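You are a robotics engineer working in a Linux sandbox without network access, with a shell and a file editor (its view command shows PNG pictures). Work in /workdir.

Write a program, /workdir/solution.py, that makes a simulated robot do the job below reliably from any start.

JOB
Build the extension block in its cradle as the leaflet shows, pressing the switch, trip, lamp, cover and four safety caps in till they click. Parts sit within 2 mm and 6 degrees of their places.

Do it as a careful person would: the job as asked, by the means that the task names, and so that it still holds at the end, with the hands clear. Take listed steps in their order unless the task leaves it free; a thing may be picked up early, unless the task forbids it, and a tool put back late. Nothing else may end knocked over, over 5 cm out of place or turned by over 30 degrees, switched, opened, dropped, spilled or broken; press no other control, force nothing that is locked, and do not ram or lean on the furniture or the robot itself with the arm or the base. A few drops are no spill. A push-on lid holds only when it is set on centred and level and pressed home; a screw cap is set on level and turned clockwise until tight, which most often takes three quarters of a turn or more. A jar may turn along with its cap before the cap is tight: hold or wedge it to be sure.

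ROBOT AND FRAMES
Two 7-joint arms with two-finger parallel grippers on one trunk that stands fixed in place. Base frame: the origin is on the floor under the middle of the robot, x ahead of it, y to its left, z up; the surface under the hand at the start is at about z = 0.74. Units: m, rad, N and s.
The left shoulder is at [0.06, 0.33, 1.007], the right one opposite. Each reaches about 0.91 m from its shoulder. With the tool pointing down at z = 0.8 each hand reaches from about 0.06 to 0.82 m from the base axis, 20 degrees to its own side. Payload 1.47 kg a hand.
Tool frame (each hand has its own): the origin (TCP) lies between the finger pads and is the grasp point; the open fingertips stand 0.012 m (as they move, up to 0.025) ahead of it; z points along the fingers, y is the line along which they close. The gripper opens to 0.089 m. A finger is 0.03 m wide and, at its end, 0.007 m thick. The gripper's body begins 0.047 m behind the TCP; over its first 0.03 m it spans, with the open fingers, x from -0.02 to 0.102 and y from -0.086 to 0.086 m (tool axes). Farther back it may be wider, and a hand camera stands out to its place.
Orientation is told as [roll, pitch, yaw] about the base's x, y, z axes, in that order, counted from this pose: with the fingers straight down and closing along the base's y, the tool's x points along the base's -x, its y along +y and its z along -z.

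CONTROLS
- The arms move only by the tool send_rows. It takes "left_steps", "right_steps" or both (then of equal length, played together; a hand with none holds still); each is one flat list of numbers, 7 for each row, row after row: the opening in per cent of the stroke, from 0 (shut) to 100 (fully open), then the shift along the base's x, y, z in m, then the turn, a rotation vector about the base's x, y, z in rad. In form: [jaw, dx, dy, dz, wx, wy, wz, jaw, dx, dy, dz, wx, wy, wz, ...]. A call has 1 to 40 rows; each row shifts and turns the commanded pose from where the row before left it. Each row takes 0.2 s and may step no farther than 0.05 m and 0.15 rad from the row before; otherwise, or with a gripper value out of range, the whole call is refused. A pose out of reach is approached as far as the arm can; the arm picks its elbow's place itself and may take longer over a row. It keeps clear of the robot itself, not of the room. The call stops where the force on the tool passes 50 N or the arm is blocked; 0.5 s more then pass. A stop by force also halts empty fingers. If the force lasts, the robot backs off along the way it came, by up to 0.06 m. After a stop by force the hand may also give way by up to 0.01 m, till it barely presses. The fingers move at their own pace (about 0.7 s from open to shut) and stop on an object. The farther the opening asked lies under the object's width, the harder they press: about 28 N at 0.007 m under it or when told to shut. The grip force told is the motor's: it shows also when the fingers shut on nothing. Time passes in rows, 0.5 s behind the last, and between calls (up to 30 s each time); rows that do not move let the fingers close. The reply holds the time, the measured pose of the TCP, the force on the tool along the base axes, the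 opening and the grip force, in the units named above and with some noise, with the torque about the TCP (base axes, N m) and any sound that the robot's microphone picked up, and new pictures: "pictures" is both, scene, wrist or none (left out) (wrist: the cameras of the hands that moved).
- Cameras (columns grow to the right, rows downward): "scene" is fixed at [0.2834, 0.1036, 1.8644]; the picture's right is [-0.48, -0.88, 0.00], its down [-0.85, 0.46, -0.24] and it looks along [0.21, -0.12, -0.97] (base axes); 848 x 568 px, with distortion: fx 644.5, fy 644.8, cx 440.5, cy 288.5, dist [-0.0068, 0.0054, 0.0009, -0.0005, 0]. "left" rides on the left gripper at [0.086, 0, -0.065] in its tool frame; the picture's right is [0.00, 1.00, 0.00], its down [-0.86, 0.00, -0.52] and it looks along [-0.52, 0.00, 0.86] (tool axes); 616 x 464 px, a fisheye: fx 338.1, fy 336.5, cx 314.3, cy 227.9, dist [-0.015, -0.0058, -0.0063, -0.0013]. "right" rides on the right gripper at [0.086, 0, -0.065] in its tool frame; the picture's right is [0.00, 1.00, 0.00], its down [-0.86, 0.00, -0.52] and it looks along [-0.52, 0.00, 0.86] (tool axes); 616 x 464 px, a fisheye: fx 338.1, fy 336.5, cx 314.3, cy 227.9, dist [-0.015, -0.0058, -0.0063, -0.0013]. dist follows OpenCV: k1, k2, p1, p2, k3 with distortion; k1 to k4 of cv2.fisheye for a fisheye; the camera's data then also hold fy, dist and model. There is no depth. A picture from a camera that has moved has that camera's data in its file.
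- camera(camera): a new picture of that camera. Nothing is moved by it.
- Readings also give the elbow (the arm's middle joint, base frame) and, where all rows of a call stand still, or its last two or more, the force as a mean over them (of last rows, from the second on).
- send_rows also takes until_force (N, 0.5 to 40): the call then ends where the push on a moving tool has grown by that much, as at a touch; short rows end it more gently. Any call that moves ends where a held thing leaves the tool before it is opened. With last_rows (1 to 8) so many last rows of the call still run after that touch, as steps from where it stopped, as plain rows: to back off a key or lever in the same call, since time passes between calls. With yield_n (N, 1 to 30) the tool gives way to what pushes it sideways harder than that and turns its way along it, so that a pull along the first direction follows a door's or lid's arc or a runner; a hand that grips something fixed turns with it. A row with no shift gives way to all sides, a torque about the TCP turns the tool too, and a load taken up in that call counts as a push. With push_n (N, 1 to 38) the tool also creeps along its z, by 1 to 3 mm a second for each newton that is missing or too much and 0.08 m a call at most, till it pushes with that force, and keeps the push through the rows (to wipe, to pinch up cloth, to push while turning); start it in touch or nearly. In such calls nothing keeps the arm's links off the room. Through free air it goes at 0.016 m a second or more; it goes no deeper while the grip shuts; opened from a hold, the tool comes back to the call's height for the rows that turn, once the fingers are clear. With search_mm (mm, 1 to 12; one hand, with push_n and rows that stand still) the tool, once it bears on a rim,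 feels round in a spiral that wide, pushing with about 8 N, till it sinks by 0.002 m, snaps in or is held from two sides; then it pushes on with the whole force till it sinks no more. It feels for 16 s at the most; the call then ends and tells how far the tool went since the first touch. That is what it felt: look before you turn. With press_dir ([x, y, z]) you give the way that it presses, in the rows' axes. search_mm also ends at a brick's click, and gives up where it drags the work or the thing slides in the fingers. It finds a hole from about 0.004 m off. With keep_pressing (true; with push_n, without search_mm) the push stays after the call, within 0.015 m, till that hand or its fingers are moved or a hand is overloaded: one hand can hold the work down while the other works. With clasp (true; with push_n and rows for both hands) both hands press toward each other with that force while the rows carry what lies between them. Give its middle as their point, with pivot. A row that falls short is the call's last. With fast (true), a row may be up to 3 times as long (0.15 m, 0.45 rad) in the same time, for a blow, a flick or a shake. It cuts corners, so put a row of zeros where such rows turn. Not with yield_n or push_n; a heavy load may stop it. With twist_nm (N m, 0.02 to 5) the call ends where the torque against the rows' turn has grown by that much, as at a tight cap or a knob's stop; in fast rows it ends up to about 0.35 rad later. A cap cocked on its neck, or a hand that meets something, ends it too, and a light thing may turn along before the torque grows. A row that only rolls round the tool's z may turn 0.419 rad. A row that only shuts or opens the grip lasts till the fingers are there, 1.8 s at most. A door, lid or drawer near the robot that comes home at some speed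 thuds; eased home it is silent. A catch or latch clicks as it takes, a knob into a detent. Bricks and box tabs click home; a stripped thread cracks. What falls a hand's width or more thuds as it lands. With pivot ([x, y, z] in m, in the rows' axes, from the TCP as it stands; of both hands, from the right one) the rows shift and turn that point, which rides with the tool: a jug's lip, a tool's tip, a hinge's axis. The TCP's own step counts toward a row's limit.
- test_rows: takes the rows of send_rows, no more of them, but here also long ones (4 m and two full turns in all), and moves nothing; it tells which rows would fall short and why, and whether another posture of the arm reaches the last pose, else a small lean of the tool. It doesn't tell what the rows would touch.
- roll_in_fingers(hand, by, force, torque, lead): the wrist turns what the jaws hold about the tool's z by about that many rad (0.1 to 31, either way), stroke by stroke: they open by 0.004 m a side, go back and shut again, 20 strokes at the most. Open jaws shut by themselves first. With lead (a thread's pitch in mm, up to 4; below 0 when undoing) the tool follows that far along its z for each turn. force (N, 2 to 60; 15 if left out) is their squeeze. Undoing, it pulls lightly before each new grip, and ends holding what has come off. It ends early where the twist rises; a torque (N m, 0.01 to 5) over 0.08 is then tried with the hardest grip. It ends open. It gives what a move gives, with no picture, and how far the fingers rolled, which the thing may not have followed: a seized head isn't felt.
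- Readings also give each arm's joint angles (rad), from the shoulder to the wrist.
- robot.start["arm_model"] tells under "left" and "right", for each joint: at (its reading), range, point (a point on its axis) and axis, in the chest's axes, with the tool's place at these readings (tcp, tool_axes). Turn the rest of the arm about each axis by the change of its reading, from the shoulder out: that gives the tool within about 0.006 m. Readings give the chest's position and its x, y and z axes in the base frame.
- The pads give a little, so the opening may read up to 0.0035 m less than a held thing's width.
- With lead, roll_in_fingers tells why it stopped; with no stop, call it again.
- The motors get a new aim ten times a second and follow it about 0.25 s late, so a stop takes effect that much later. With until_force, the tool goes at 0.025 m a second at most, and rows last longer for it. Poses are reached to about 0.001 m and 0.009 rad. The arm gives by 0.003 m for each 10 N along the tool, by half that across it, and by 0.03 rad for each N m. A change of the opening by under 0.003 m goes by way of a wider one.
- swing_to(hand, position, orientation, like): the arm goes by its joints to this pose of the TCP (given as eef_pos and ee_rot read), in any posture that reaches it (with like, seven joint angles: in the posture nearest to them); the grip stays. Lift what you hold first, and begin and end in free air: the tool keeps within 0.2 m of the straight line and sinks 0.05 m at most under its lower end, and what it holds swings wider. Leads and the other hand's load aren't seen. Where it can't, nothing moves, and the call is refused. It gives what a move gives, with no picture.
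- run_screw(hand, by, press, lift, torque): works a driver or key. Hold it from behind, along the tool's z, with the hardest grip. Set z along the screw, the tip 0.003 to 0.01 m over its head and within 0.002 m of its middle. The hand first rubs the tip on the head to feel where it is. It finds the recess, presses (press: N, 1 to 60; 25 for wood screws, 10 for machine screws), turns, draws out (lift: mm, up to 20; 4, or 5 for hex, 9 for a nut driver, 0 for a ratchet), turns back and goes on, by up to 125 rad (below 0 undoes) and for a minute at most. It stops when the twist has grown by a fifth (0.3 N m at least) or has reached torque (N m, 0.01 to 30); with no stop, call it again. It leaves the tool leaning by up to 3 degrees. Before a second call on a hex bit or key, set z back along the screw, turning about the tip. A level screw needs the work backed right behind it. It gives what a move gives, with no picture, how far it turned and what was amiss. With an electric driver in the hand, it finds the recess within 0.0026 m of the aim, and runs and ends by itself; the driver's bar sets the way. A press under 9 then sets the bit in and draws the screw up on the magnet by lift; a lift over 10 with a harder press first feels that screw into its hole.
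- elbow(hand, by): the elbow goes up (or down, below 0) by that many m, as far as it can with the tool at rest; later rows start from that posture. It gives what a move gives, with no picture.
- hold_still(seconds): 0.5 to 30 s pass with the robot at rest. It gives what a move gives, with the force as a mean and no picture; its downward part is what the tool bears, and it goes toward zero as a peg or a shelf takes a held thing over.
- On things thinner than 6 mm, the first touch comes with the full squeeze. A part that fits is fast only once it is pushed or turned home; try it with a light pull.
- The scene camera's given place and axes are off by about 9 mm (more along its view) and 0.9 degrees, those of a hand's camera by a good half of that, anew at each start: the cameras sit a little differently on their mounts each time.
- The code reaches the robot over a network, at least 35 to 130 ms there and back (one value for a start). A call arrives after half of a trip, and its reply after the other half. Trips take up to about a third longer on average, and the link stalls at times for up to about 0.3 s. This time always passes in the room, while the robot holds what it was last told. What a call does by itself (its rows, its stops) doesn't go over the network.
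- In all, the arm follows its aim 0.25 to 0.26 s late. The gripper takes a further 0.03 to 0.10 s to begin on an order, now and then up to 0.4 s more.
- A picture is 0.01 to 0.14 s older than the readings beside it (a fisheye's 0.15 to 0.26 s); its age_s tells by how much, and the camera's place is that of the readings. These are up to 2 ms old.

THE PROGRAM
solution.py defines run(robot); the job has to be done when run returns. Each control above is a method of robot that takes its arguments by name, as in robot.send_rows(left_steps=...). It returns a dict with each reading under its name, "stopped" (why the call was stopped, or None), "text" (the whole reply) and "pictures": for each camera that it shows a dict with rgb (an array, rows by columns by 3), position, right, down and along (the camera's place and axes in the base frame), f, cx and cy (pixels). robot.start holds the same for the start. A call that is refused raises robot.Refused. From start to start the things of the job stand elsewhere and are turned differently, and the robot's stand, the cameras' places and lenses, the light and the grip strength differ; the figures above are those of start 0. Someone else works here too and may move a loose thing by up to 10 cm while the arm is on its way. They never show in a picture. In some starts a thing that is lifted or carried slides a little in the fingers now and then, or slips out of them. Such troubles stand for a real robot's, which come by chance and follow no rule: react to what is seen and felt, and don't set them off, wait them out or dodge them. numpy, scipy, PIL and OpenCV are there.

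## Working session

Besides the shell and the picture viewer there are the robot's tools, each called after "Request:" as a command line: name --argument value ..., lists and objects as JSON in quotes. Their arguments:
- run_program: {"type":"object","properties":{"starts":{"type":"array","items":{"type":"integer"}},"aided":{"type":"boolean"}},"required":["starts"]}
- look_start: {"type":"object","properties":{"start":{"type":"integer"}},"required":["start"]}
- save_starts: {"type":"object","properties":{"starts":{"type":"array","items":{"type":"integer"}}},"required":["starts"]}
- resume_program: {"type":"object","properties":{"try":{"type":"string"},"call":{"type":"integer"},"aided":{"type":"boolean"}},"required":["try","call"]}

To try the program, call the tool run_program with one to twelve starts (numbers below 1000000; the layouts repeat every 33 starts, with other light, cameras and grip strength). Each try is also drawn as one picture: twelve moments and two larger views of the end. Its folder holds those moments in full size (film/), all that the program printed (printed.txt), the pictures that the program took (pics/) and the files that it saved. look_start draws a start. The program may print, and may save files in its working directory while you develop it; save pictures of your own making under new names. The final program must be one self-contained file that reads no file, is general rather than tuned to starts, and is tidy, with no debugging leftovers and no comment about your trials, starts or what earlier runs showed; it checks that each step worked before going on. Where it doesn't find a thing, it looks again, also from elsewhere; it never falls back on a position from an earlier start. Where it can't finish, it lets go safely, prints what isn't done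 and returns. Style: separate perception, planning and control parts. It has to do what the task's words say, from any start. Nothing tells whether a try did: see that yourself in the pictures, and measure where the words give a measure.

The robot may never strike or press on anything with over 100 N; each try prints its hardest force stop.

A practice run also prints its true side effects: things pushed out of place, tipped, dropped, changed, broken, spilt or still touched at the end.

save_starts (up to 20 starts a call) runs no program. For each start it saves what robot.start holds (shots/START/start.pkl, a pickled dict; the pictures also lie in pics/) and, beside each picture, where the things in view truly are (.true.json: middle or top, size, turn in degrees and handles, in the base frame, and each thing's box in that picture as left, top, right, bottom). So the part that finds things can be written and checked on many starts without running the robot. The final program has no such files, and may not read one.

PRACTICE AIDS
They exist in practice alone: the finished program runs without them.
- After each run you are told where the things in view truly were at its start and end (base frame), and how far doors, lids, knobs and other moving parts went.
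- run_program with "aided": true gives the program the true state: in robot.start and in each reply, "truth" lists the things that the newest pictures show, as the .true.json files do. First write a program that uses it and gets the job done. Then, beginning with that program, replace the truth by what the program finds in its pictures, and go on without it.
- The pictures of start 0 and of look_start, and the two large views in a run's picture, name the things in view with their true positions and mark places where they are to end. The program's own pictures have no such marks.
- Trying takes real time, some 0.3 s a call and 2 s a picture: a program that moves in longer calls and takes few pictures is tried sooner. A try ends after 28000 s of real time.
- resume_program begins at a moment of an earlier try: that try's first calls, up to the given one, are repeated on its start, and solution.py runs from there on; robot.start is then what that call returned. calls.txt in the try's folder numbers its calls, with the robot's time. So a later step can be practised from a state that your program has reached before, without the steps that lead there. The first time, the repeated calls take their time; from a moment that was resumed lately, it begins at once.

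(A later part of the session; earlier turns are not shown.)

View /workdir/v/f050a.png

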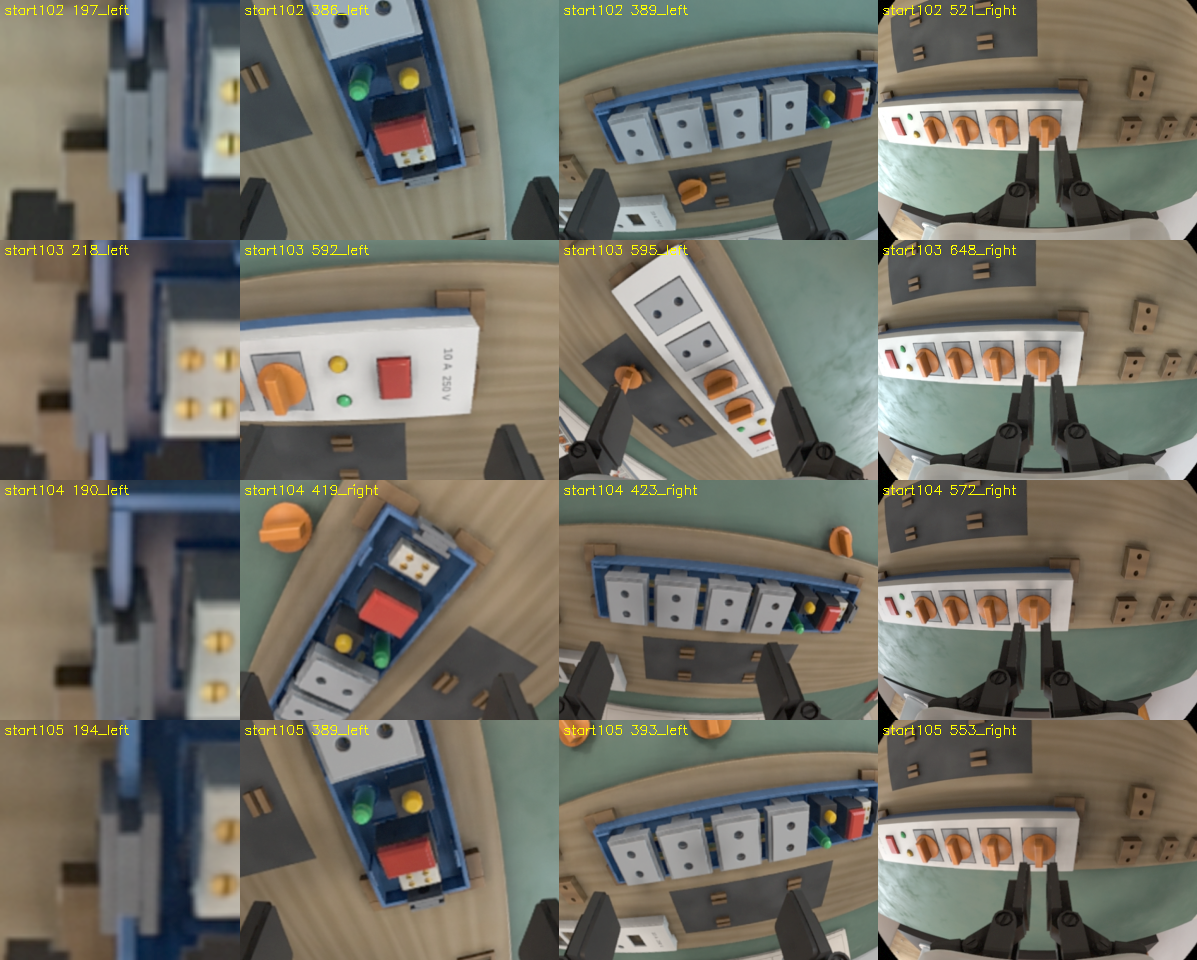

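View /workdir/v/f050b.png

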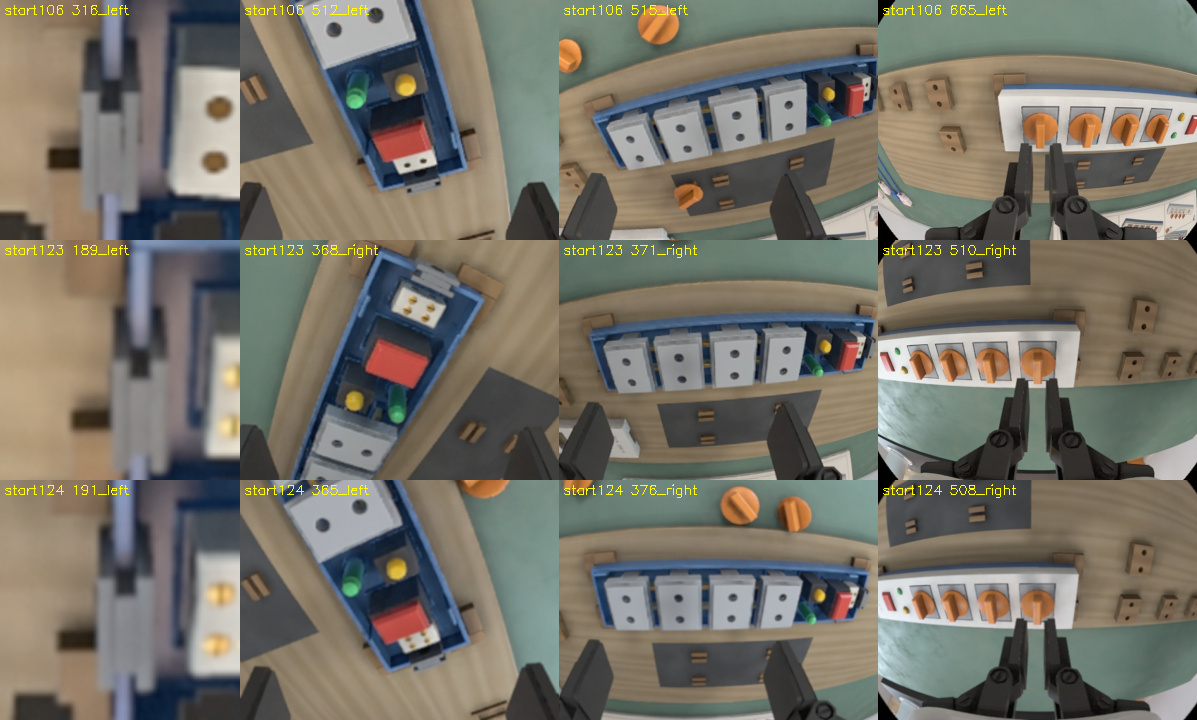

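```bash
cd /workdir && cat src/20_models.py src/45_search.py
```

```text
# ======================================================================================
# What the things look like (millimetres, z up from each thing's foot)
# ======================================================================================

(MAT, WOOD, PAD, BLUE, BLACK, SLATE, GREY, WHITE,
 ORANGE, BRASS, YELLOW, RED, GREEN, HOLE, NOT_GROUND) = range(15)
VIVID = [ORANGE, BRASS, YELLOW, RED, GREEN]
BOTH = (-1, 1)


def pocket(x, y, length, width, top, wall=1.9):
    """The four chamfered walls of a pocket in the lower shell."""
    signs = np.array([(-1, -1), (1, -1), (1, 1), (-1, 1), (-1, -1)])
    outer = np.array([x, y]) + signs * np.array([length, width]) / 2
    inner = outer - signs * wall
    return [Solid(BLUE, [(*ring[k], z) for k in (i, i + 1)
                         for ring, z in ((outer, FLOOR), (outer, top), (inner, FLOOR), (inner, top - 1.75))])
            for i in range(4)]


FLOOR = 2.5
OUTLETS = (-22, 18, 58, 98)
SHELL = Shape(
    [box(BLUE, 264, 58, (0, FLOOR)), box(BLUE, (129.5, 132), 58, (0, 15)), box(BLUE, (-132, -129.5), 58, (0, 3.8))]
    + [box(BLUE, 264, sorted((26.5 * s, 29 * s)), (0, 15)) for s in BOTH]
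    + [box(BLUE, (-132, -129.5), sorted((8.3 * s, 29 * s)), (0, 15)) for s in BOTH]
    + [box(BLUE, (x - 6, x + 6), sorted((24.1 * s, 26.1 * s)), (FLOOR, 19)) for s in BOTH for x in (-104, 122)]
    + pocket(-112.9, 0, 18.4, 28.6, 6) + pocket(-87, 0, 24.6, 34.6, 7.2) + pocket(-57, -11, 20.6, 22.6, 7.2)
    + [rod(BLUE, [(FLOOR, 14.9), (10.1, 14.9)], at=(-57, 14))]
    + [wall for s in BOTH for wall in pocket(38, 9.5 * s, 160.5, 7.35, 9.7)]
    + [wall for s in BOTH for x in OUTLETS for wall in pocket(x, 19.5 * s, 18.8, 9.25, 9.1)], pitch=5)
SHELL_BULK = Shape([box(BLUE, 264, 58, (0, 15))], pitch=6)

# The board with the cradle and the holders, in the frame of the shell that lies in it.
TABLE_TOP, BOARD_THICKNESS = 0.74, 9
BOARD = Shape(
    [box(WOOD, 780, (-56, 179), (-BOARD_THICKNESS, 0)), box(PAD, 184, (62, 140), (-1, 0.2)),
     rod(WOOD, [(0, 21), (8, 21)], at=(-345, 42), sides=12), box(WOOD, (-245.5, -225.5), (-39.5, -6.5), (0, 4))]
    + [box(WOOD, (x - 13, x + 13), (y - 17, y + 17), (0, 12))
       for x, y in ((205, -23), (271, -23), (337, -23), (205, 42))]
    + [box(WOOD, sorted((34 * s, 50 * s)), sorted((y + 1.9 * t, y + 7 * t)), (0, 5))
       for s in BOTH for t in BOTH for y in (80, 122)]
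    + [box(WOOD, sorted((x * s, 142.4 * s)), sorted((y * t, 39.3 * t)), (0, 6.5))
       for s in BOTH for t in BOTH for x, y in ((132.4, 14), (113, 29.4))], pitch=6)

BOARD_TOP = TABLE_TOP + BOARD_THICKNESS * MM
BOARD_SLAB, BOARD_PAD = BOARD.solids[:2]

# The leaflet on its stand, from the middle of its lower edge.
LEAFLET = Shape([Solid(WHITE, [(210 * s, y, z) for s in BOTH for y, z in ((0, 0), (0, 6), (147, 261), (160, 0))])],
                pitch=30)
LEAFLET_FOOT = Shape([Solid(WHITE, [(210 * s, y, z) for s in BOTH for y, z in ((0, 0), (0, 6), (14, 30), (15, 0))]),
                      box(MAT, 420, (-20, 0), (0, 0.1))], pitch=8)

RAIL = Shape([box(BRASS, 155.6, 3.3, (0, 11.2))]
             + [box(BRASS, (x - 5, x + 5), sorted((1.5 * s, 3 * s)), (7.9, 14))
                for x in (-60, -20, 20, 60) for s in BOTH], pitch=3)
TERMINAL = Shape([box(WHITE, 14.1, 24, (0, 12.9))]
                 + [rod(BRASS, [(12.9, 3.9), (14, 3.9)], at=(3 * s, 5 * t), sides=12) for s in BOTH for t in BOTH]
                 + [rod(HOLE, [(-7.15, 3.4), (7.15, 3.4)], at=(5 * s, 5.9), sides=12, axis="x") for s in BOTH], pitch=2)
ENTRY = Shape([box(SLATE, 3.25, 15, (0, 17.4)), rod(HOLE, [(-4.35, 7.6), (4.35, 7.6)], at=(0, 8.6), sides=12, axis="x")]
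              + [box(SLATE, sorted((1.625 * s, 4.25 * s)), 21.6, (0, 17.4)) for s in BOTH], pitch=2)
# The cord entry in detail: the bevels that lead it into its slot are all that tells its foot from its head.
ENTRY_DETAIL = Shape(
    [Solid(SLATE, [(x * s, y * t, z) for s in BOTH for t in BOTH
                   for x, y, z in ((0.25, 6, -0.2), (1.72, 7.6, 1.3), (1.72, 7.6, 17.6))]),
     rod(HOLE, [(-4.3, 8), (4.3, 8)], at=(0, 8.7), sides=16, axis="x")]
    + [Solid(SLATE, [(x * s, y * t, z) for inner, y, z in ((3.1, 9.35, -0.2), (1.72, 10.9, 1.9), (1.72, 10.9, 17.6))
                     for x in (inner, 4.25) for t in BOTH]) for s in BOTH])
SWITCH = Shape([box(BLACK, 19.6, 29.6, (0, 24.7)), box(RED, 17.3, 26.3, (24.7, 29.7)),
                box(RED, 17.3, 26.3, (29.7, 31.7), taper=(2.2, 2.2))])
TRIP = Shape([box(BLACK, 15.6, 17.6, (0, 24.5)), rod(YELLOW, [(24.5, 9.1), (30.6, 9.1), (32, 6)], sides=16)], pitch=2)
LAMP = Shape([rod(GREEN, [(0, 9.2), (24.7, 9.2)], sides=16),
              rod(GREEN, [(24.7, 7.5), (29.2, 7.5), (31.4, 4.3)], sides=16)], pitch=2)
INSERT = Shape([box(GREY, 34.1, 45.2, (15.1, 24.5)), box(GREY, 29.2, 39.4, (24.5, 27.9))]
               + [box(GREY, 13.8, sorted((17.4 * s, 21.8 * s)), (0, 15.1)) for s in BOTH]
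               + [rod(HOLE, [(15, 6.4), (28, 6.4)], at=(0, 9.5 * s), sides=12) for s in BOTH], pitch=3)
CAP = Shape([rod(ORANGE, [(11.6, 29.8), (12.7, 29.8)], sides=28), box(ORANGE, 6.8, 23.8, (12.7, 25))]
            + [rod(ORANGE, [(0, 2.4), (1.5, 4.2), (11.6, 4.2)], at=(0, 9.4 * s), sides=12) for s in BOTH], pitch=2)
COVER = Shape([box(WHITE, x, 58.4, (13.6, 15.6))
               for x in ((-132.2, -95.9), (-78.1, -37.1), (-6.9, 2.9), (33.1, 42.9), (73.1, 82.9), (113.1, 132.2))]
              + [box(WHITE, x, sorted((y * s, 29.2 * s)), (z, 15.6)) for s in BOTH
                 for x, y, z in ((264.4, 20.1, 13.6), ((-95.9, -78.1), 13.35, 13.6), (264.4, 26.7, 0))]
              + [box(WHITE, sorted((129.7 * s, 132.2 * s)), 58.4, (0, 15.6)) for s in BOTH]
              + [rod(HOLE, [(13.5, d), (15.7, d)], at=(-57, y), sides=12) for y, d in ((14, 8.3), (-11, 9.6))], pitch=5)

# One finger: y outward from the face of its pad, z back from its tip (negative).
FINGER = Shape([box(BLACK, 29.2, (0.2, 2.3), (-37.9, -0.2)), box(BLACK, 31.4, (2.3, 7.35), (-39, -1.3)),
                box(BLACK, 16.5, (7.35, 13.8), (-36, -10.3))], pitch=2)
# The room that a finger needs, with the last of its way in.
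FINGER_BULK = Shape([box(BLACK, 29.2, (-2, 2.3), (-37.9, -0.2)), FINGER.solids[1],
                     box(BLACK, 16.5, (7.35, 14), (-36, -6.4))], pitch=3)
KNUCKLE = Shape([Solid(BLACK, [(x * s, y, z) for s in BOTH for x, y, z in (
    (14, 2, -38), (14, 15, -36), (12, 38, -52), (8, 60, -64), (8, 60, -92), (14, 2, -70))])], pitch=8)
# The gripper's body with its camera and plug, and the wrist behind it, in the tool frame.
PALM = Shape([Solid(WHITE, [(x * s, y * t, z) for s in BOTH for t in BOTH
                            for x, y, z in ((21, 45, -47), (30, 52, -65), (38, 52, -100), (38, 42, -150))]),
              Solid(BLACK, [(x, 15 * s, z) for s in BOTH
                            for x, z in ((72, -76), (98, -65), (110, -92), (84, -104))]),
              Solid(BLACK, [(x, 6 * s, z) for s in BOTH for x, z in ((30, -112), (30, -132), (80, -80), (80, -104))]),
              box(BLACK, (-58, -30), 46, (-130, -82)), rod(WHITE, [(-290, 96), (-150, 84)], sides=8)], pitch=10)


def fingertip_lead(opening):
    """How far the linkage puts the fingertips ahead of the tool's origin at an opening."""
    return np.sqrt(0.055 ** 2 - (opening / 2 - 0.009) ** 2) - 0.0299


def finger_poses(opening):
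    """The two fingers' poses in the tool frame."""
    return [pose_of(np.diag([s, s, 1.0]), (0, s * opening / 2, fingertip_lead(opening))) for s in BOTH]


def jaws(tool, opening):
    """The moving bodies of a gripper at a pose."""
    return [(shape, tool @ pose) for shape in (FINGER, KNUCKLE) for pose in finger_poses(opening)]


def gripper(tool, opening):
    return jaws(tool, opening) + [(PALM, tool)]


# ======================================================================================
# Perception: finding things
# ======================================================================================

WORK_AREA = ((0.26, -0.62), (0.97, 0.62))


def ground_level(shell, points):
    """The height of the board or the table under points."""
    if shell is None:
        return np.full(points.shape[:-1], BOARD_TOP)
    return np.where(BOARD_SLAB.covers(apply(inverse(shell), points)), shell[2, 3], TABLE_TOP)


class Finder:
    """Searches a few sights for the things that lie on the bench."""

    CELL = 0.003
    # Rounds of a search: the sizes of its steps, whether they stay level, and the places and poses at each that go on.
    ROUNDS = ((1.5, 1), True, 30, 4), ((2, 1.5, 1, 0.7), True, 16, 2), ((1, 0.7, 0.5), False, 16, 1)

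    def __init__(self, sights, shell):
        self.sights, self.shell = sights, shell
        self.random = np.random.default_rng(0)

    def blank(self, bodies):
        for sight in self.sights:
            sight.blank(bodies)

    def consensus(self, area, colours, height):
        """A grid of points that high over the ground, and the share of the sights that see these colours there."""
        points = np.mgrid[area[0][0]:area[1][0]:self.CELL, area[0][1]:area[1][1]:self.CELL, 0:1][..., 0]
        points = points.transpose(1, 2, 0).astype(np.float32)
        points[..., 2] = ground_level(self.shell, points) + height
        sums, weights = np.zeros((2, *points.shape[:2]))
        for sight in self.sights:
            evidence, open_to_view = sight.at(points, np.array(colours)[:, None, None])
            weight = open_to_view * (0.25 / norm(points - sight.view.eye)) ** 4
            sums += weight * evidence.max(axis=0).clip(0)
            weights += weight
        return points, sums / (weights + 0.03)

    def _seeds(self, kind, area, count):
        """Places where the colours of a kind stand out."""
        points, values = self.consensus(area, [c for c in kind.shape.colours if c != HOLE], 0.007)
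        spacing = int(max(0.009, 0.12 * kind.shape.size.max()) / self.CELL)
        blur = 0.28 * np.median(kind.shape.size) / self.CELL
        values = cv2.GaussianBlur(values, (0, 0), blur) - cv2.GaussianBlur(values, (0, 0), 4 * blur)
        peaks = (values == cv2.dilate(values, np.ones((2 * spacing + 1,) * 2))) & (values > 0.04)
        return points[peaks][np.argsort(-values[peaks])][:count]

    def climb(self, kind, poses, scales, level, tries=24, stride=1):
        """Improves each pose by random steps of shrinking size, along the ground or in every way."""
        shape = kind.shape
        arms = np.sqrt(shape.size @ shape.size - shape.size ** 2) / 2
        spread = np.r_[0.002 + 0.08 * shape.size, 0.005 / arms]
        for scale in scales:
            steps = self.random.normal(size=(len(poses), tries, 6)) * spread * scale
            steps *= self.random.random(steps.shape) < 0.6
            steps[:, 0] = 0
            steps = steps.reshape(len(poses), -1, 3) @ np.swapaxes(poses[:, :3, :3], 1, 2)
            steps = steps.reshape(-1, 6) * ((1, 1, 0, 0, 0, 1) if level else 1)
            options = np.repeat(poses, tries, axis=0)
            centres = apply_all(options, shape.middle[None])[:, 0]
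            options[:, :3, :3] = Rotation.from_rotvec(steps[:, 3:]).as_matrix() @ options[:, :3, :3]
            options[:, :3, 3] = centres + steps[:, :3] - options[:, :3, :3] @ shape.middle
            net = coverage(self.sights, kind, options, stride)[0].reshape(len(poses), tries)
            poses = options.reshape(len(poses), tries, 4, 4)[np.arange(len(poses)), net.argmax(axis=1)]
        return poses, net.max(axis=1)

    def _guesses(self, kind, seeds, sectors):
        """For each seed and way of lying, the best turn within each of some sectors."""
        count = sectors * math.ceil(np.clip(kind.shape.size.max() / 0.003, 12, 48) / sectors)
        poses = np.array([shifted(turned_copies(rest, count), (*seed[:2], ground_level(self.shell, seed)))
                          for seed in seeds for rest in kind.rests]).reshape(-1, count // sectors, 4, 4)
        net = coverage(self.sights, kind, poses.reshape(-1, 4, 4), stride=3)[0].reshape(poses.shape[:2])
        return poses[np.arange(len(poses)), net.argmax(axis=1)]

    def spot(self, kind, area, count):
        """Rough poses of a kind at the likeliest few places of an area."""
        seeds = self._seeds(kind, area, 60)
        if len(seeds) == 0:
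            return []
        poses = self._guesses(kind, seeds, 2).reshape(len(seeds), -1, 4, 4)
        for scales, level, places, each in self.ROUNDS:
            moved, net = self.climb(kind, poses.reshape(-1, 4, 4), scales, level, stride=3)
            net = net.reshape(poses.shape[:2])
            kept = np.argsort(-net.max(axis=1))[:places, None]
            kept = kept, np.argsort(-net[kept[:, 0]], axis=1)[:, :each]
            poses, net = moved.reshape(poses.shape)[kept], net[kept]
        found = []
        for pose in poses[net > 0]:
            if not any(kind.overlaps(other, pose) for other in found):
                found.append(pose)
        return found[:count]

    def _showing(self, kind, pose):
        return [sight for sight in self.sights if coverage([sight], kind, pose[None])[1][0] > 20] or self.sights

    def fit(self, kind, pose, reaches=COARSE_TO_FINE[1:]):
        """The sighting nearest to a rough pose."""
        sights = self._showing(kind, pose)
        return Sighting(sights, kind, refine(sights, kind.shape, pose, FREE, reaches))

    def settle(self, free):
        """A sighting made to lie level on the ground, unless the part clearly leans on something."""
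        kind, sights = free.kind, self._showing(free.kind, free.pose)
        level = shifted(kind.nearest_rest(free.pose), (*free.centre[:2], ground_level(self.shell, free.centre)))
        if kind.slender:
            rolled = [about(free.centre, turn(roll * free.pose[:3, 0])) @ free.pose
                      for roll in np.linspace(-0.9, 0.9, 11)]
            rolled = [refine(sights, kind.shape, pose, turned_spring(UNROLLED, pose), (4, *FINE)) for pose in rolled]
            free = max((Sighting(sights, kind, pose) for pose in rolled), key=Sighting.rank)
            free = max(free, self.fit(kind, free.pose, FINE), key=Sighting.rank)
        level = Sighting(sights, kind, refine(sights, kind.shape, level, LEVEL, FINE))
        apart = norm(apply(level.pose, kind.shape.corners) - apply(free.pose, kind.shape.corners)).max()
        if level.merit > free.merit * (0.74 if kind.slender else 0.9 if apart < 0.003 else 0.98):
            return level
        free.pose = shifted(free.pose, Z * max(0, TABLE_TOP - apply(free.pose, kind.shape.corners)[:, 2].min()))
        return free

    def _fit_best(self, kind, poses, count):
        """Sightings from those poses that have enough colour for them and differ in attitude."""
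        net, rivals = coverage(self.sights, kind, np.array(poses))[0], []
        for k in np.argsort(-net):
            if net[k] >= net.max() - 0.4 * abs(net.max()) and all(kind.offset(poses[k], r)[1] > 0.25 for r in rivals):
                rivals.append(poses[k])
        return [self.fit(kind, rival) for rival in rivals[:count]]

    def examine(self, kind, pose):
        """Tries every way of lying at the place of a rough pose; gives the best sighting."""
        level = self._guesses(kind, [kind.centre(pose)], 4)
        level = self.climb(kind, level, (1.5, 1, 0.7, 0.5, 0.4, 0.3), level=True, stride=2)[0]
        loose = np.array([pose, *level])
        loose = self.climb(kind, loose, (1, 1, 0.7, 0.7, 0.5, 0.4, 0.3, 0.2), level=False, stride=2)[0]
        return self.confirm(max(self._fit_best(kind, [pose, *level, *loose], 8), key=Sighting.rank))

    def identify(self, part, radius):
        """The best sighting of a part at or near the place where it was last, or None."""
        kind, place = part.kind, part.centre[:2]
        others = [pose for pose in self.spot(kind, (place - radius, place + radius), 2)
                  if kind.offset(pose, part.pose)[0] > 0.006]
        sightings = [self.examine(kind, pose) for pose in (part.pose, *others)]
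        sightings = [s for s in sightings if s.trust > 1 and norm(s.centre[:2] - place) < 1.5 * radius]
        return max(sightings, key=Sighting.rank, default=None)

    def confirm(self, sighting):
        """The best of a sighting and those attitudes that look much like it."""
        others = self._fit_best(sighting.kind, [sighting.pose @ flip for flip in sighting.kind.lookalikes], 8)
        return self.orient(self.settle(max(sighting, *others, key=Sighting.rank)))

    def orient(self, sighting):
        """Turns a sighting end over end if the small details of its part speak for that; upright is the likelier."""
        kind, pose = sighting.kind, sighting.pose
        if kind.detail:
            sights, turned = self._showing(kind, pose), pose @ about(kind.shape.middle, turn(np.pi * X))
            odds = [shading_misfit(s, kind.detail, pose) / shading_misfit(s, kind.detail, turned) for s in sights]
            if np.mean(np.log(odds)) > 0.25 * pose[2, 2]:
                sighting.pose = turned
        return sighting

    def take_stock(self, wanted, area=WORK_AREA):
        """Sightings of the kinds in a list, big ones first; what is found hides what is behind it."""
        wanted, found = list(wanted), []
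        for least_skin in (0.02, 0.003, 0, 0):
            kinds = [kind for kind in KINDS if kind in wanted and kind.shape.skin_areas.sum() > least_skin]
            rivals = [self.fit(kind, pose) for kind in kinds for pose in self.spot(kind, area, wanted.count(kind) + 3)]
            for rival in sorted(rivals, key=lambda sighting: -sighting.quality):
                if rival.kind in wanted and rival.trust > 0.6 \
                        and coverage(self.sights, rival.kind, rival.pose[None])[1][0] > 0.5 * rival.seen:
                    sighting = self.examine(rival.kind, rival.pose)
                    if sighting.trust > 1:
                        wanted.remove(sighting.kind)
                        found.append(sighting)
                        self.blank([sighting.body])
        return found

    def find_held(self, kind, pose, tool):
        """A part in the fingers, which may have slid between the pads. It lies in their shade, so edges alone count."""
        def fitted(slide, reaches):
            start = tool @ pose_of(turn(Y * slide[2]), (slide[0], 0, slide[1])) @ inverse(tool) @ pose
            return Sighting(self.sights, kind, refine(self.sights, kind.shape, start, spring, reaches))

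        spring = turned_spring(IN_HAND, tool)
        unmoved = fitted((0, 0, 0), FINE)
        slides = [(0, 0, 0), *(np.vstack([np.eye(3), -np.eye(3)]) * (0.005, 0.005, 0.25))]
        slid = [fitted(slide, COARSE_TO_FINE) for slide in slides]
        slid += [fitted((0, drop, 0), FINE) for drop in (0.0025, 0.0045, 0.0065)]
        best = max(slid, key=lambda sighting: sighting.edges)
        return best if best.edges > 1.2 * unmoved.edges else unmoved

    def _hide_behind(self, bodies):
        for sight in self.sights:
            sight.blockers = bodies

    def find_seated(self, kind, pose, surroundings):
        """A part at or near its seat, where other things hide some of it."""
        self._hide_behind(surroundings)
        return self.orient(Sighting(self.sights, kind, refine(self.sights, kind.shape, pose, NEAR_SEAT, FINE)))

    def follow(self, shape, pose, surroundings):
        """A big level thing that may have shifted: its pose, and the number and share of its edge points found."""
        def fitted(start):
            fit = refine(self.sights, shape, start, PLANAR, FINE)
            found = np.concatenate([matched_edges(sight, shape, fit, 2).found(1.0) for sight in self.sights])
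            return fit, found.sum(), found.sum() / (len(found) + 1)

        self._hide_behind(surroundings)
        fits = [fitted(pose)]
        if fits[0][2] < 0.62:
            rough = refine(self.sights, shape, pose, PLANAR, (20, 12, 8, 4))
            fits += [fitted(shifted(rough, 0.0013 * way)) for way in (0, X, -X, Y, -Y)]
        return max(fits, key=lambda fit: fit[1])

    def clutter(self):
        """Points on top of whatever else lies about, such as cords and plugs."""
        points, taken = [], True
        for height in (0.004, 0.014):
            grid, share = self.consensus(WORK_AREA, [NOT_GROUND], height)
            taken = taken & (cv2.morphologyEx(share, cv2.MORPH_OPEN, np.ones((2, 2))) > 0.6)
            points.append(grid[taken] + height * Z)
        return np.vstack(points)

    def find_shell(self):
        """The shell lies near the front edge of the board, which tells its two ends apart."""
        pose = self.find_upright(SHELL_KIND, pose_of(position=BOARD_TOP * Z), np.arange(0.36, 0.76, 0.02),
                                 np.arange(-0.36, 0.37, 0.04), np.arange(20) * np.pi / 20)
        behind = np.mgrid[-0.35:0.35:0.01, 0.07:0.17:0.01, 0:1].reshape(3, -1).T
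        return max(pose @ SHELL_KIND.twins,
                   key=lambda twin: sum(s.at(apply(twin, behind), WOOD)[0].sum() for s in self.sights))

    def find_upright(self, kind, frame, x, y, yaws):
        """The best level pose of a big thing, from a grid of places and turns in a frame."""
        poses = np.array([frame @ pose_of(rotation, (*place, 0)) for rotation in map(turn, np.outer(yaws, Z))
                          for place in itertools.product(x, y)])
        poses = poses[np.argsort(-coverage(self.sights, kind, poses)[0])[:8]]
        poses, net = self.climb(kind, poses, (1, 1, 0.7, 0.5, 0.4, 0.3), level=True)
        return poses[np.argmax(net)]

    def find_leaflet(self):
        """The leaflet stands behind the board and faces it."""
        pose = self.find_upright(LEAFLET_KIND, shifted(self.shell, Z * (TABLE_TOP - BOARD_TOP)),
                                 np.arange(-0.3, 0.3, 0.03), np.arange(0.19, 0.36, 0.01), np.arange(-0.2, 0.21, 0.05))
        return refine(self.sights, LEAFLET, pose, LEVEL, (25, 15, 9, 6, 4))
```

```bash
cd /workdir && cat src/40_fit.py src/35_colour.py; cat dev/elib.py dev/e20.py dev/e22.py
```

```text
# ======================================================================================
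# Perception: exact poses
# ======================================================================================

FREE = stiffness_of(0.01, 0.3)
LEVEL = stiffness_of((0.02, 0.02, 1e-4), (1e-3, 1e-3, 0.5))
PLANAR = stiffness_of((0.02, 0.02, 1e-6), (1e-5, 1e-5, 0.1))
UNROLLED = stiffness_of(0.01, (0.01, 0.3, 0.3))
IN_HAND = stiffness_of((0.002, 0.0006, 0.002), (0.02, 0.06, 0.02))
NEAR_SEAT = stiffness_of(0.0015, 0.06)
COARSE_TO_FINE = (9, 6, 4, 2.5, 2, 1.5)
FINE = (3, 2, 1.5, 1.5)
EDGE_SHARE = 0.15
SIGHT_RANGE = 0.42


def matched_edges(sight, shape, pose, reach, outline=False):
    """A shape's edges in one sight, matched by colour from afar or by contrast from near."""
    outline = outline or reach > 3
    edges = Edges(sight.view, shape, pose, sight.blockers, outline)
    edges.keep(sight.at(apply(pose, shape.edge_points[edges.index]), MAT)[1])
    edges.locate(pose)
    if outline:
        edges.match_outline(sight.likeness(shape), reach)
    else:
        edges.match_contrast(reach)
    return edges


def refine(sights, shape, pose, stiffness, reaches=COARSE_TO_FINE):
    """Fits a pose to the edges in the sights; a spring ties it to where it began."""
    centred = pose_of(position=shape.middle)
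    start = pose = pose @ centred
    for reach in reaches:
        matches = [matched_edges(sight, shape, pose @ inverse(centred), reach) for sight in sights]
        slopes = np.vstack([edges.slopes(pose[:3, 3]) for edges in matches])
        misses = np.concatenate([edges.misses for edges in matches])
        weights = EDGE_SHARE * np.concatenate([edges.weights for edges in matches])
        step = robust_solve(slopes, misses, weights, max(0.5, reach / 4), stiffness, step_between(pose, start))
        pose = nudged(pose, step)
    return pose @ inverse(centred)


def coverage(sights, kind, poses, stride=1):
    """For each pose: the pixels that speak for it less those against, and all its pixels in view."""
    points, colours, areas = kind.aspects
    points, colours, inside = points[:, ::stride], colours[:, ::stride], kind.INSIDE // stride
    poses = poses.astype(np.float32)
    net, seen = np.zeros((2, len(poses)))
    centres = apply_all(poses, kind.shape.middle[None])[:, 0]
    for sight in sights:
        view = sight.view
        ways = view.eye - centres
        near = np.flatnonzero((-ways @ view.camera[:3, 2] > 0.6 * norm(ways) - kind.shape.radius)
                              & (norm(ways) < SIGHT_RANGE + kind.shape.radius))
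        aspect = np.argmax((ways[near, None] @ poses[near, :3, :3])[:, 0] @ kind.DIRECTIONS.T, axis=1)
        evidence, open_to_view = sight.at(apply_all(poses[near], points[aspect]), colours[aspect])
        pixels = areas[aspect] * (view.lens.focal[0] / norm(ways[near])) ** 2
        net[near] += pixels * (evidence[:, :inside].mean(axis=1) - evidence[:, inside:].clip(0).mean(axis=1))
        seen[near] += pixels * open_to_view[:, :inside].mean(axis=1)
    return net, seen


class Sighting(Part):
    """A pose of a part, with how well the sights bear it out."""

    def __init__(self, sights, kind, pose):
        super().__init__(kind, pose)
        (net,), (self.seen,) = coverage(sights, kind, pose[None])
        self.fill = net / max(self.seen, 1)
        outline, self.rim = self._support([matched_edges(s, kind.shape, pose, 3, outline=True) for s in sights], 2.5)
        creases, self.sharp = self._support([matched_edges(s, kind.shape, pose, 2) for s in sights], 1.0)
        self.edges = 8 * outline + 12 * creases
        self.merit = net + self.edges

    def _support(self, matches, tolerance):
        """The length in pixels of the edges that were found in place, and their share."""
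        lengths = np.concatenate([self.kind.shape.pitch * norm(edges.rates) for edges in matches])
        found = lengths @ np.concatenate([edges.found(tolerance) for edges in matches])
        return found, found / (lengths.sum() + 10)

    def rank(self):
        return self.merit

    @property
    def quality(self):
        return self.rim * self.sharp * np.clip(self.fill / 0.45, 0, 1) * self.seen / (self.seen + 400)

    @property
    def traced(self):
        """From 0 to 2: how much of its outline and creases shows, which holds in the shade too."""
        return self.rim + self.sharp

    @property
    def trust(self):
        """Above 1 for a thing that is really there."""
        return min(self.seen / 200, self.fill / 0.15, self.rim / 0.3, self.sharp / 0.3, self.traced / 0.9)


def face_layers(view, shape, pose, pixels):
    """For the background and each face that shows in a patch of pixels: its share of each pixel, blur and all."""
    fine = pixels[0, 0] + (np.indices(3 * np.array(pixels.shape[1::-1])).T - 1) / 3
    back = inverse(pose)
    faces = shape.faces_met(apply(back, view.eye), apply(back, view.eye + view.rays(fine).reshape(-1, 3)))
    return [cv2.GaussianBlur(np.float32(faces == face).reshape(fine.shape[:2]), (0, 0), 3)[1::3, 1::3]
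            for face in np.unique(faces)]


def shaded(layers, patch):
    """A drawing in which each layer has the colour that the patch shows in it nearby."""
    drawing = 0
    for layer in layers:
        pure = layer ** 4 + 1e-12
        share = layer / cv2.GaussianBlur(pure, (0, 0), 4)
        drawing += share[..., None] * cv2.GaussianBlur(pure[..., None] * patch, (0, 0), 4)
    return drawing


def shading_misfit(sight, shape, pose):
    """How much the picture of a small thing differs from a drawing of it, once the two are lined up."""
    view, centre = sight.view, apply(pose, shape.middle)
    half = int(min(60, 0.55 * norm(shape.size) * view.lens.focal[0] / norm(centre - view.eye)))
    places = np.mgrid[-half:half, -half:half, 1:2].T[0]
    pixels = np.round(view.project(centre)) + places[..., :2]
    layers = face_layers(view, shape, pose, pixels)
    counted = (sample(np.float32(sight.open), pixels) == 1) & (layers[0] < 0.999)
    for _ in range(3):
        patch = cv2.GaussianBlur(sample(np.float32(view.rgb), pixels), (0, 0), 0.6)
        drawing = shaded(layers, patch)
        warps = [slope[..., None] * places[:, :, None] for slope in np.gradient(drawing, axis=(1, 0))]
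        slopes = np.concatenate([*warps, cv2.Laplacian(drawing, -1)[..., None]], axis=-1)[counted].reshape(-1, 7)
        misses = (drawing - patch)[counted].ravel()
        step = np.linalg.solve(slopes.T @ slopes + np.eye(7), slopes.T @ misses)
        pixels += 1.5 * places @ step[:6].reshape(2, 3).T
    return np.sum(np.square(misses - slopes @ step)) + 1000


def calibrate(views, shell):
    """Fits a hand camera's mount, and the shell's pose, to views of the shell and the fingers."""
    mount, start = NOMINAL_MOUNT, shell
    sights = [Evidence(view) for view in views]
    wobbles = np.zeros((len(views), 6))
    springs = [stiffness_of(0.01, 0.015), stiffness_of((0.05, 0.05, 3e-4), (1e-4, 1e-4, 0.1))]
    springs = np.diag(np.concatenate([np.diag(s) for s in springs + [stiffness_of(3e-4, 0.002)] * len(views)]))
    for reach in (30, 20, 12, 8, 4, 2.5, 2, 1.5, 1.5):
        slopes, matches = [], []
        for k, sight in enumerate(sights):
            view = sight.view
            view.set_mount(mount)
            to_tool = np.kron(np.eye(2), view.tool[:3, :3])
            for _, pose in view.fingers() if reach < 3 else ():
                matches.append(Edges(view, FINGER, pose))
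                matches[-1].locate(pose)
                matches[-1].match_contrast(reach)
                slopes.append(np.pad(-matches[-1].slopes(view.eye) @ to_tool, ((0, 0), (0, len(springs) - 6))))
            view.set_mount(inverse(view.tool) @ nudged(view.camera, wobbles[k]))
            matches.append(matched_edges(sight, SHELL, shell, reach))
            by_camera = -matches[-1].slopes(view.eye)
            slopes.append(np.hstack([by_camera @ to_tool, matches[-1].slopes(shell[:3, 3]),
                                     np.kron(np.eye(len(views))[k], by_camera)]))
        misses, weights = np.concatenate([e.misses for e in matches]), np.concatenate([e.weights for e in matches])
        pull = np.r_[step_between(mount, NOMINAL_MOUNT), step_between(shell, start), -wobbles.ravel()]
        step = robust_solve(np.vstack(slopes), misses, 0.1 * weights, max(0.5, reach / 4), springs, pull)
        mount, shell = nudged(mount, step[:6]), nudged(shell, step[6:12])
        wobbles += step[12:].reshape(-1, 6)
    return mount, shell, np.mean(np.abs(misses[weights > 0.5]) < 0.7)


# ======================================================================================
# Perception: what each pixel's colour speaks for
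# ======================================================================================

# Each colour lit, shaded and with a sheen: means and spreads of 100 log of red/green, blue/green and brightness.
PALETTE = {
    MAT: [(-19, -11, 461, 3, 3, 20), (-17, -11, 425, 4, 4, 25)],
    WOOD: [(13, -23, 468, 3, 4, 19), (15, -25, 420, 8, 6, 26)],
    PAD: [(0, -1, 420, 3, 3, 16)],
    BLUE: [(-31, 32, 442, 6, 4, 31), (-34, 33, 411, 10, 7, 29)],
    BLACK: [(4, -5, 405, 5, 6, 18), (3, -7, 376, 6, 5, 23)],
    SLATE: [(-2, 1, 472, 3, 2, 15), (0, -2, 406, 5, 5, 37)],
    GREY: [(-2, 1, 499, 2, 2, 20), (0, -2, 454, 5, 4, 29)],
    WHITE: [(1, -4, 535, 2, 3, 17), (3, -7, 478, 5, 5, 29)],
    ORANGE: [(53, -62, 471, 5, 11, 20), (56, -73, 445, 6, 10, 22), (36, -24, 495, 7, 12, 22)],
    BRASS: [(19, -49, 490, 5, 9, 18), (21, -53, 433, 7, 15, 27)],
    YELLOW: [(22, -97, 470, 5, 28, 23), (24, -91, 434, 6, 29, 30)],
    RED: [(86, -10, 457, 15, 4, 18), (81, -12, 415, 18, 4, 23), (48, -3, 470, 12, 4, 28)],
    GREEN: [(-74, -47, 470, 11, 5, 18), (-56, -45, 407, 23, 7, 30)],
    HOLE: [(-2, 1, 428, 4, 3, 37), (5, -8, 361, 7, 8, 36)],
}


def balanced_colours(view):
    """Planes of each pixel's hues and brightness, less the cast that the mat and the board show."""
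    colours = view.smooth @ (np.array([[3, 0, 1], [-3, -3, 1], [0, 3, 1]], np.float32) * 100 / 3)
    means, spreads = np.split(np.array([PALETTE[MAT][0], PALETTE[WOOD][0]], np.float32), 2, axis=1)
    misses, cast = colours[::6, ::6].reshape(-1, 1, 3) - means, np.zeros(3, np.float32)
    for width in (3, 2, 1.5):
        weights = np.exp(-0.5 * norm((misses - cast) / spreads / width) ** 2)[..., None] / spreads ** 2 + 1e-12
        cast = np.sum(weights * misses, axis=(0, 1)) / weights.sum(axis=(0, 1))
    return cv2.split(colours - cast)


def colour_density(planes, colour):
    """How common each pixel's look is for a colour; 1 is as common as for a thing of any colour."""
    density = 0
    for look in PALETTE[colour]:
        squared = sum(np.square(plane - mean) / (5 * spread ** 2)
                      for plane, mean, spread in zip(planes, look, look[3:]))
        density += 33000 / math.prod(look[3:]) / np.square(np.square(1 + squared))
    return density


class Evidence:
    """For each pixel of a view and each colour: from -1 (the ground shows) to 1 (that colour does).

    It is 0 where the view is blocked by the hand, the board's edge or a thing that is known already."""

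    def __init__(self, view, shell=None):
        self.view, self.shell, self.blockers = view, shell, []
        coarse = np.mgrid[:view.lens.size[0]:2, :view.lens.size[1]:2].T + 0.5
        self.rays = view.rays(coarse).astype(np.float32)
        colours = balanced_colours(view)
        mat, wood = colour_density(colours, MAT), colour_density(colours, WOOD)
        ground = mat + wood
        if shell is not None:
            level = apply(inverse(shell), view.on_level(self.rays, shell[2, 3]))
            self.board = self._grown(BOARD_SLAB.covers(level), 0)
            ground += colour_density(colours, PAD) * self._grown(BOARD_PAD.covers(level), 3)
            ground += colour_density(colours, BLUE) * self._grown(self._outline(SHELL_BULK, shell), 5)
        self.maps = np.zeros((NOT_GROUND + 1, *ground.shape), np.int8)
        self.maps[MAT] = 100 * (ground - 1) / (ground + 1)
        self.maps[NOT_GROUND] = -self.maps[MAT]
        self.maps[WOOD] = 100 * (wood - mat) / (wood + mat + 1)
        for colour in range(BLUE, NOT_GROUND):
            density = colour_density(colours, colour)
            self.maps[colour] = 100 * (density - ground - 0.5) / (density + ground + 1)
        self.open = self._grown(view.lens.covers(coarse), 0)
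        self.blank(jaws(view.tool, view.opening), 3)

    def _outline(self, shape, pose):
        return self.view.hidden(self.view.eye + self.rays.reshape(-1, 3), [(shape, pose)]).reshape(self.rays.shape[:2])

    def _grown(self, coarse, margin):
        fine = cv2.resize(coarse.astype(np.uint8), self.view.lens.size.tolist(), interpolation=cv2.INTER_NEAREST)
        return cv2.dilate(fine, np.ones((2 * margin + 1, 2 * margin + 1), np.uint8)) > 0

    def blank(self, bodies, margin=2):
        """Rules out where known things show, save where a vivid thing of another colour lies before them."""
        vivid = self.maps[VIVID].max(axis=0).astype(np.int16)
        for shape, pose in bodies:
            foreign = (vivid > 60) & (vivid - self.maps[shape.colours].max(axis=0) > 80)
            foreign = cv2.dilate(cv2.erode(foreign.astype(np.uint8), np.ones((3, 3))), np.ones((9, 9))) > 0
            self.open &= foreign | ~self._grown(self._outline(shape, pose), margin)
        self.maps *= self.open

    def at(self, points, colours):
        """The evidence at the places where points are seen, and whether those are open to view."""
        pixels = np.clip(self.view.project(points) + 0.5, 0, self.view.lens.size - 1).astype(int)
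        column, row = np.moveaxis(pixels, -1, 0)
        open_to_view = self.open[row, column]
        if self.shell is not None:
            low = self.board[row, column] & (points[..., 2] < self.shell[2, 3])
            open_to_view[low] &= BOARD_SLAB.covers(apply(inverse(self.shell), points[low]))
        return self.maps[colours, row, column] * open_to_view / np.float32(100), open_to_view

    def likeness(self, shape):
        """A map from 0 to 1 of the colours of a shape."""
        return self.maps[shape.colours].max(axis=0) / np.float32(200) + np.float32(0.5)


exec(open('/workdir/dev/logs.py').read())
K=KIND['cord entry']
DATA=pickle.load(open('/workdir/keep/entry.pkl','rb'))
def mk(r,keep=False):
    _,num,call,hand,p,tool,opening,mount,truth=r
    p=dict(p); p['rgb']=cv2.imdecode(p['rgb'],1); v=View(p,tool,opening,mount); v.number=num; v.smooth=v.smooth if keep else None; return v
class Lite:
    def __init__(s,solids):
        s.solids=solids; s.planes=np.vstack([x.planes for x in solids]); s.first_plane=np.cumsum([0]+[len(x.planes) for x in solids[:-1]]); s.corners=np.vstack([x.corners for x in solids])
def entry(fi=1.1,fo=0,fy=1.1,nx=0.8,ny=1.1,h=2,hn=2,W=10.8,T=4.25,G=1.625,N=7.5,H=17.4,hz=8.6,hd=7.6,hp=0.1):
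    S=[Solid(SLATE,[(s*x,t*y,z) for s in BOTH for t in BOTH for x,y,z in ((G-nx,N-ny,0),(G,N,hn),(G,N,H))]),
       rod(HOLE,[(-T-hp,hd),(T+hp,hd)],at=(0,hz),sides=16,axis='x')]
    S+=[Solid(SLATE,[(s*x,t*y,z) for t in BOTH for x,y,z in ((G+fi,W-fy,0),(T-fo,W-fy,0),(G,W,h),(T,W,h),(G,W,H),(T,W,H))]) for s in BOTH]
    return Lite(S)
def faces(shape,eye,rays):
    height=(shape.planes[:,:3]@eye+shape.planes[:,3]).astype(np.float32)
    rate=rays.astype(np.float32)@shape.planes[:,:3].T.astype(np.float32); rate[rate==0]=1e-12
    share=-height/rate
    enters=np.maximum.reduceat(np.where(rate<0,share,0),shape.first_plane,axis=1)
    leaves=np.minimum.reduceat(np.where(rate>0,share,9),shape.first_plane,axis=1)
    first=np.where(enters<leaves,enters,np.inf).min(axis=1)
    return np.where(np.isfinite(first),np.argmax(np.abs(share-first[:,None])<1e-6,axis=1),-1)
def window(v,shape,pose,pad=5):
    q=v.project(apply(pose,shape.corners)); lo=np.maximum(q.min(0)-pad,0).astype(int); hi=np.minimum(q.max(0)+pad+1,v.lens.size).astype(int); return lo,hi
def labels(v,shape,pose,lo,hi,S=3):
    px=(np.mgrid[lo[0]*S:hi[0]*S,lo[1]*S:hi[1]*S].T+0.5)/S-0.5
    return faces(shape,apply(inverse(pose),v.eye),v.rays(px).reshape(-1,3)@pose[:3,:3]).reshape(px.shape[:2])
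def layers(lab,blur=0.9,S=3):
    ks=np.unique(lab)
    return ks,np.stack([cv2.GaussianBlur((lab==k).astype(np.float32),(0,0),blur*S)[S//2::S,S//2::S] for k in ks],-1)
exec(open('/workdir/dev/logs.py').read())
L=Log(sys.argv[1])
for r in L.of('call'):
    _,n,h,aim,pose,F,op,jaw,cnt,k,stopped,text,j=r
    if int(sys.argv[2])<=n<=int(sys.argv[3]) and cnt and (len(sys.argv)<5 or h==int(sys.argv[4])):
        d=step_between(aim,pose)
        print(n,h,(pose[:3,3]*1000).round(0),'off',(d[:3]*1000).round(1),(d[3:]*1000).round(0),F,round(op*1000,1),cnt,k,stopped and stopped[:150])
exec(open('/workdir/dev/logs.py').read())
import glob
for f in sorted(glob.glob('/workdir/runs/03[589]*/log.pks')):
    run=f.split('/')[-2]; L=Log(run)
    for r in L.of('identify'):
        _,nums,name,pose,res,st=r
        if res is not None or not nums: continue
        b=bench_of(st); kind=KIND[name]
        part=min((p for p in b.loose if p.kind is kind),key=lambda p:norm(p.centre-kind.centre(pose)))
        F=Finder([Evidence(L.view(n),b.shell) for n in nums],b.shell); F.blank([(LEAFLET,b.leaflet)]); F.blank(b.parts(but=[part]))
        place=part.centre[:2]
        others=[p for p in F.spot(kind,(place-0.04,place+0.04),2) if kind.offset(p,part.pose)[0]>0.006]
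        ss=[F.examine(kind,p) for p in (part.pose,*others)]
        print(run,name,(part.centre*1000).round(),['%.2f f%.2f r%.2f s%.2f'%(s.trust,s.fill,s.rim,s.sharp) for s in ss])
```

```bash
cd /workdir && ls runs/050_start106/pics/*.png | sed 's/.*\///' | tr '\n' ' ' | cut -c1-1800; echo; python - <<'E'
import glob,cv2,numpy as np
fs=sorted(glob.glob('runs/050_start106/pics/*t.png'),key=lambda f:int(f.split('/')[-1].split('_')[0]))
fs=[f for f in fs if 195<=int(f.split('/')[-1].split('_')[0])<=300]
t=[]
for f in fs[-24:]:
    im=cv2.imread(f)[90:400,120:520]; im=cv2.resize(im,(300,232)); cv2.putText(im,f.split('/')[-1],(4,14),0,0.5,(0,255,255),1); t.append(im)
t+=[t[0]*0]*(-len(t)%5)
cv2.imwrite('v/t106.png',np.vstack([np.hstack(t[i:i+5]) for i in range(0,len(t),5)]))
E
```

```text
000_left.png 000_right.png 000_scene.png 006_left.png 016_left.png 019_left.png 023_left.png 026_left.png 030_left.png 034_left.png 037_left.png 041_left.png 048_right.png 052_right.png 055_right.png 059_right.png 062_right.png 066_right.png 069_right.png 073_right.png 077_right.png 097_left.png 101_left.png 106_left.png 125_left.png 126_right.png 137_left.png 145_left.png 149_left.png 153_left.png 164_left.png 165_right.png 176_right.png 184_right.png 187_right.png 191_right.png 194_right.png 201_right.png 208_right.png 214_left.png 217_left.png 220_left.png 230_left.png 233_left.png 236_left.png 239_left.png 243_left.png 246_left.png 249_left.png 252_left.png 255_left.png 259_left.png 262_left.png 265_left.png 268_left.png 272_left.png 275_left.png 282_left.png 290_left.png 294_left.png 297_left.png 302_left.png 309_left.png 316_left.png 320_left.png 323_left.png 326_left.png 333_left.png 342_left.png 345_left.png 348_left.png 351_left.png 358_left.png 365_left.png 368_left.png 371_left.png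 374_left.png 382_left.png 389_left.png 392_left.png 395_left.png 399_left.png 405_left.png 418_left.png 421_left.png 425_left.png 428_left.png 435_left.png 442_left.png 446_left.png 449_left.png 452_left.png 459_left.png 466_left.png 469_left.png 473_left.png 476_left.png 482_left.png 490_left.png 496_right.png 499_right.png 509_left.png 512_left.png 515_left.png 519_left.png 524_right.png 527_right.png 530_right.png 537_right.png 546_right.png 550_right.png 553_right.png 558_left.png 564_left.png 573_left.png 576_left.png 579_left.png 582_left.png 588_left.png 596_left.png 608_right.png 611_right.png 616_left.png 624_left.png 632_left.png 642_right.png 645_right.png 651_left.png 657_left.png 665_left.png 
```

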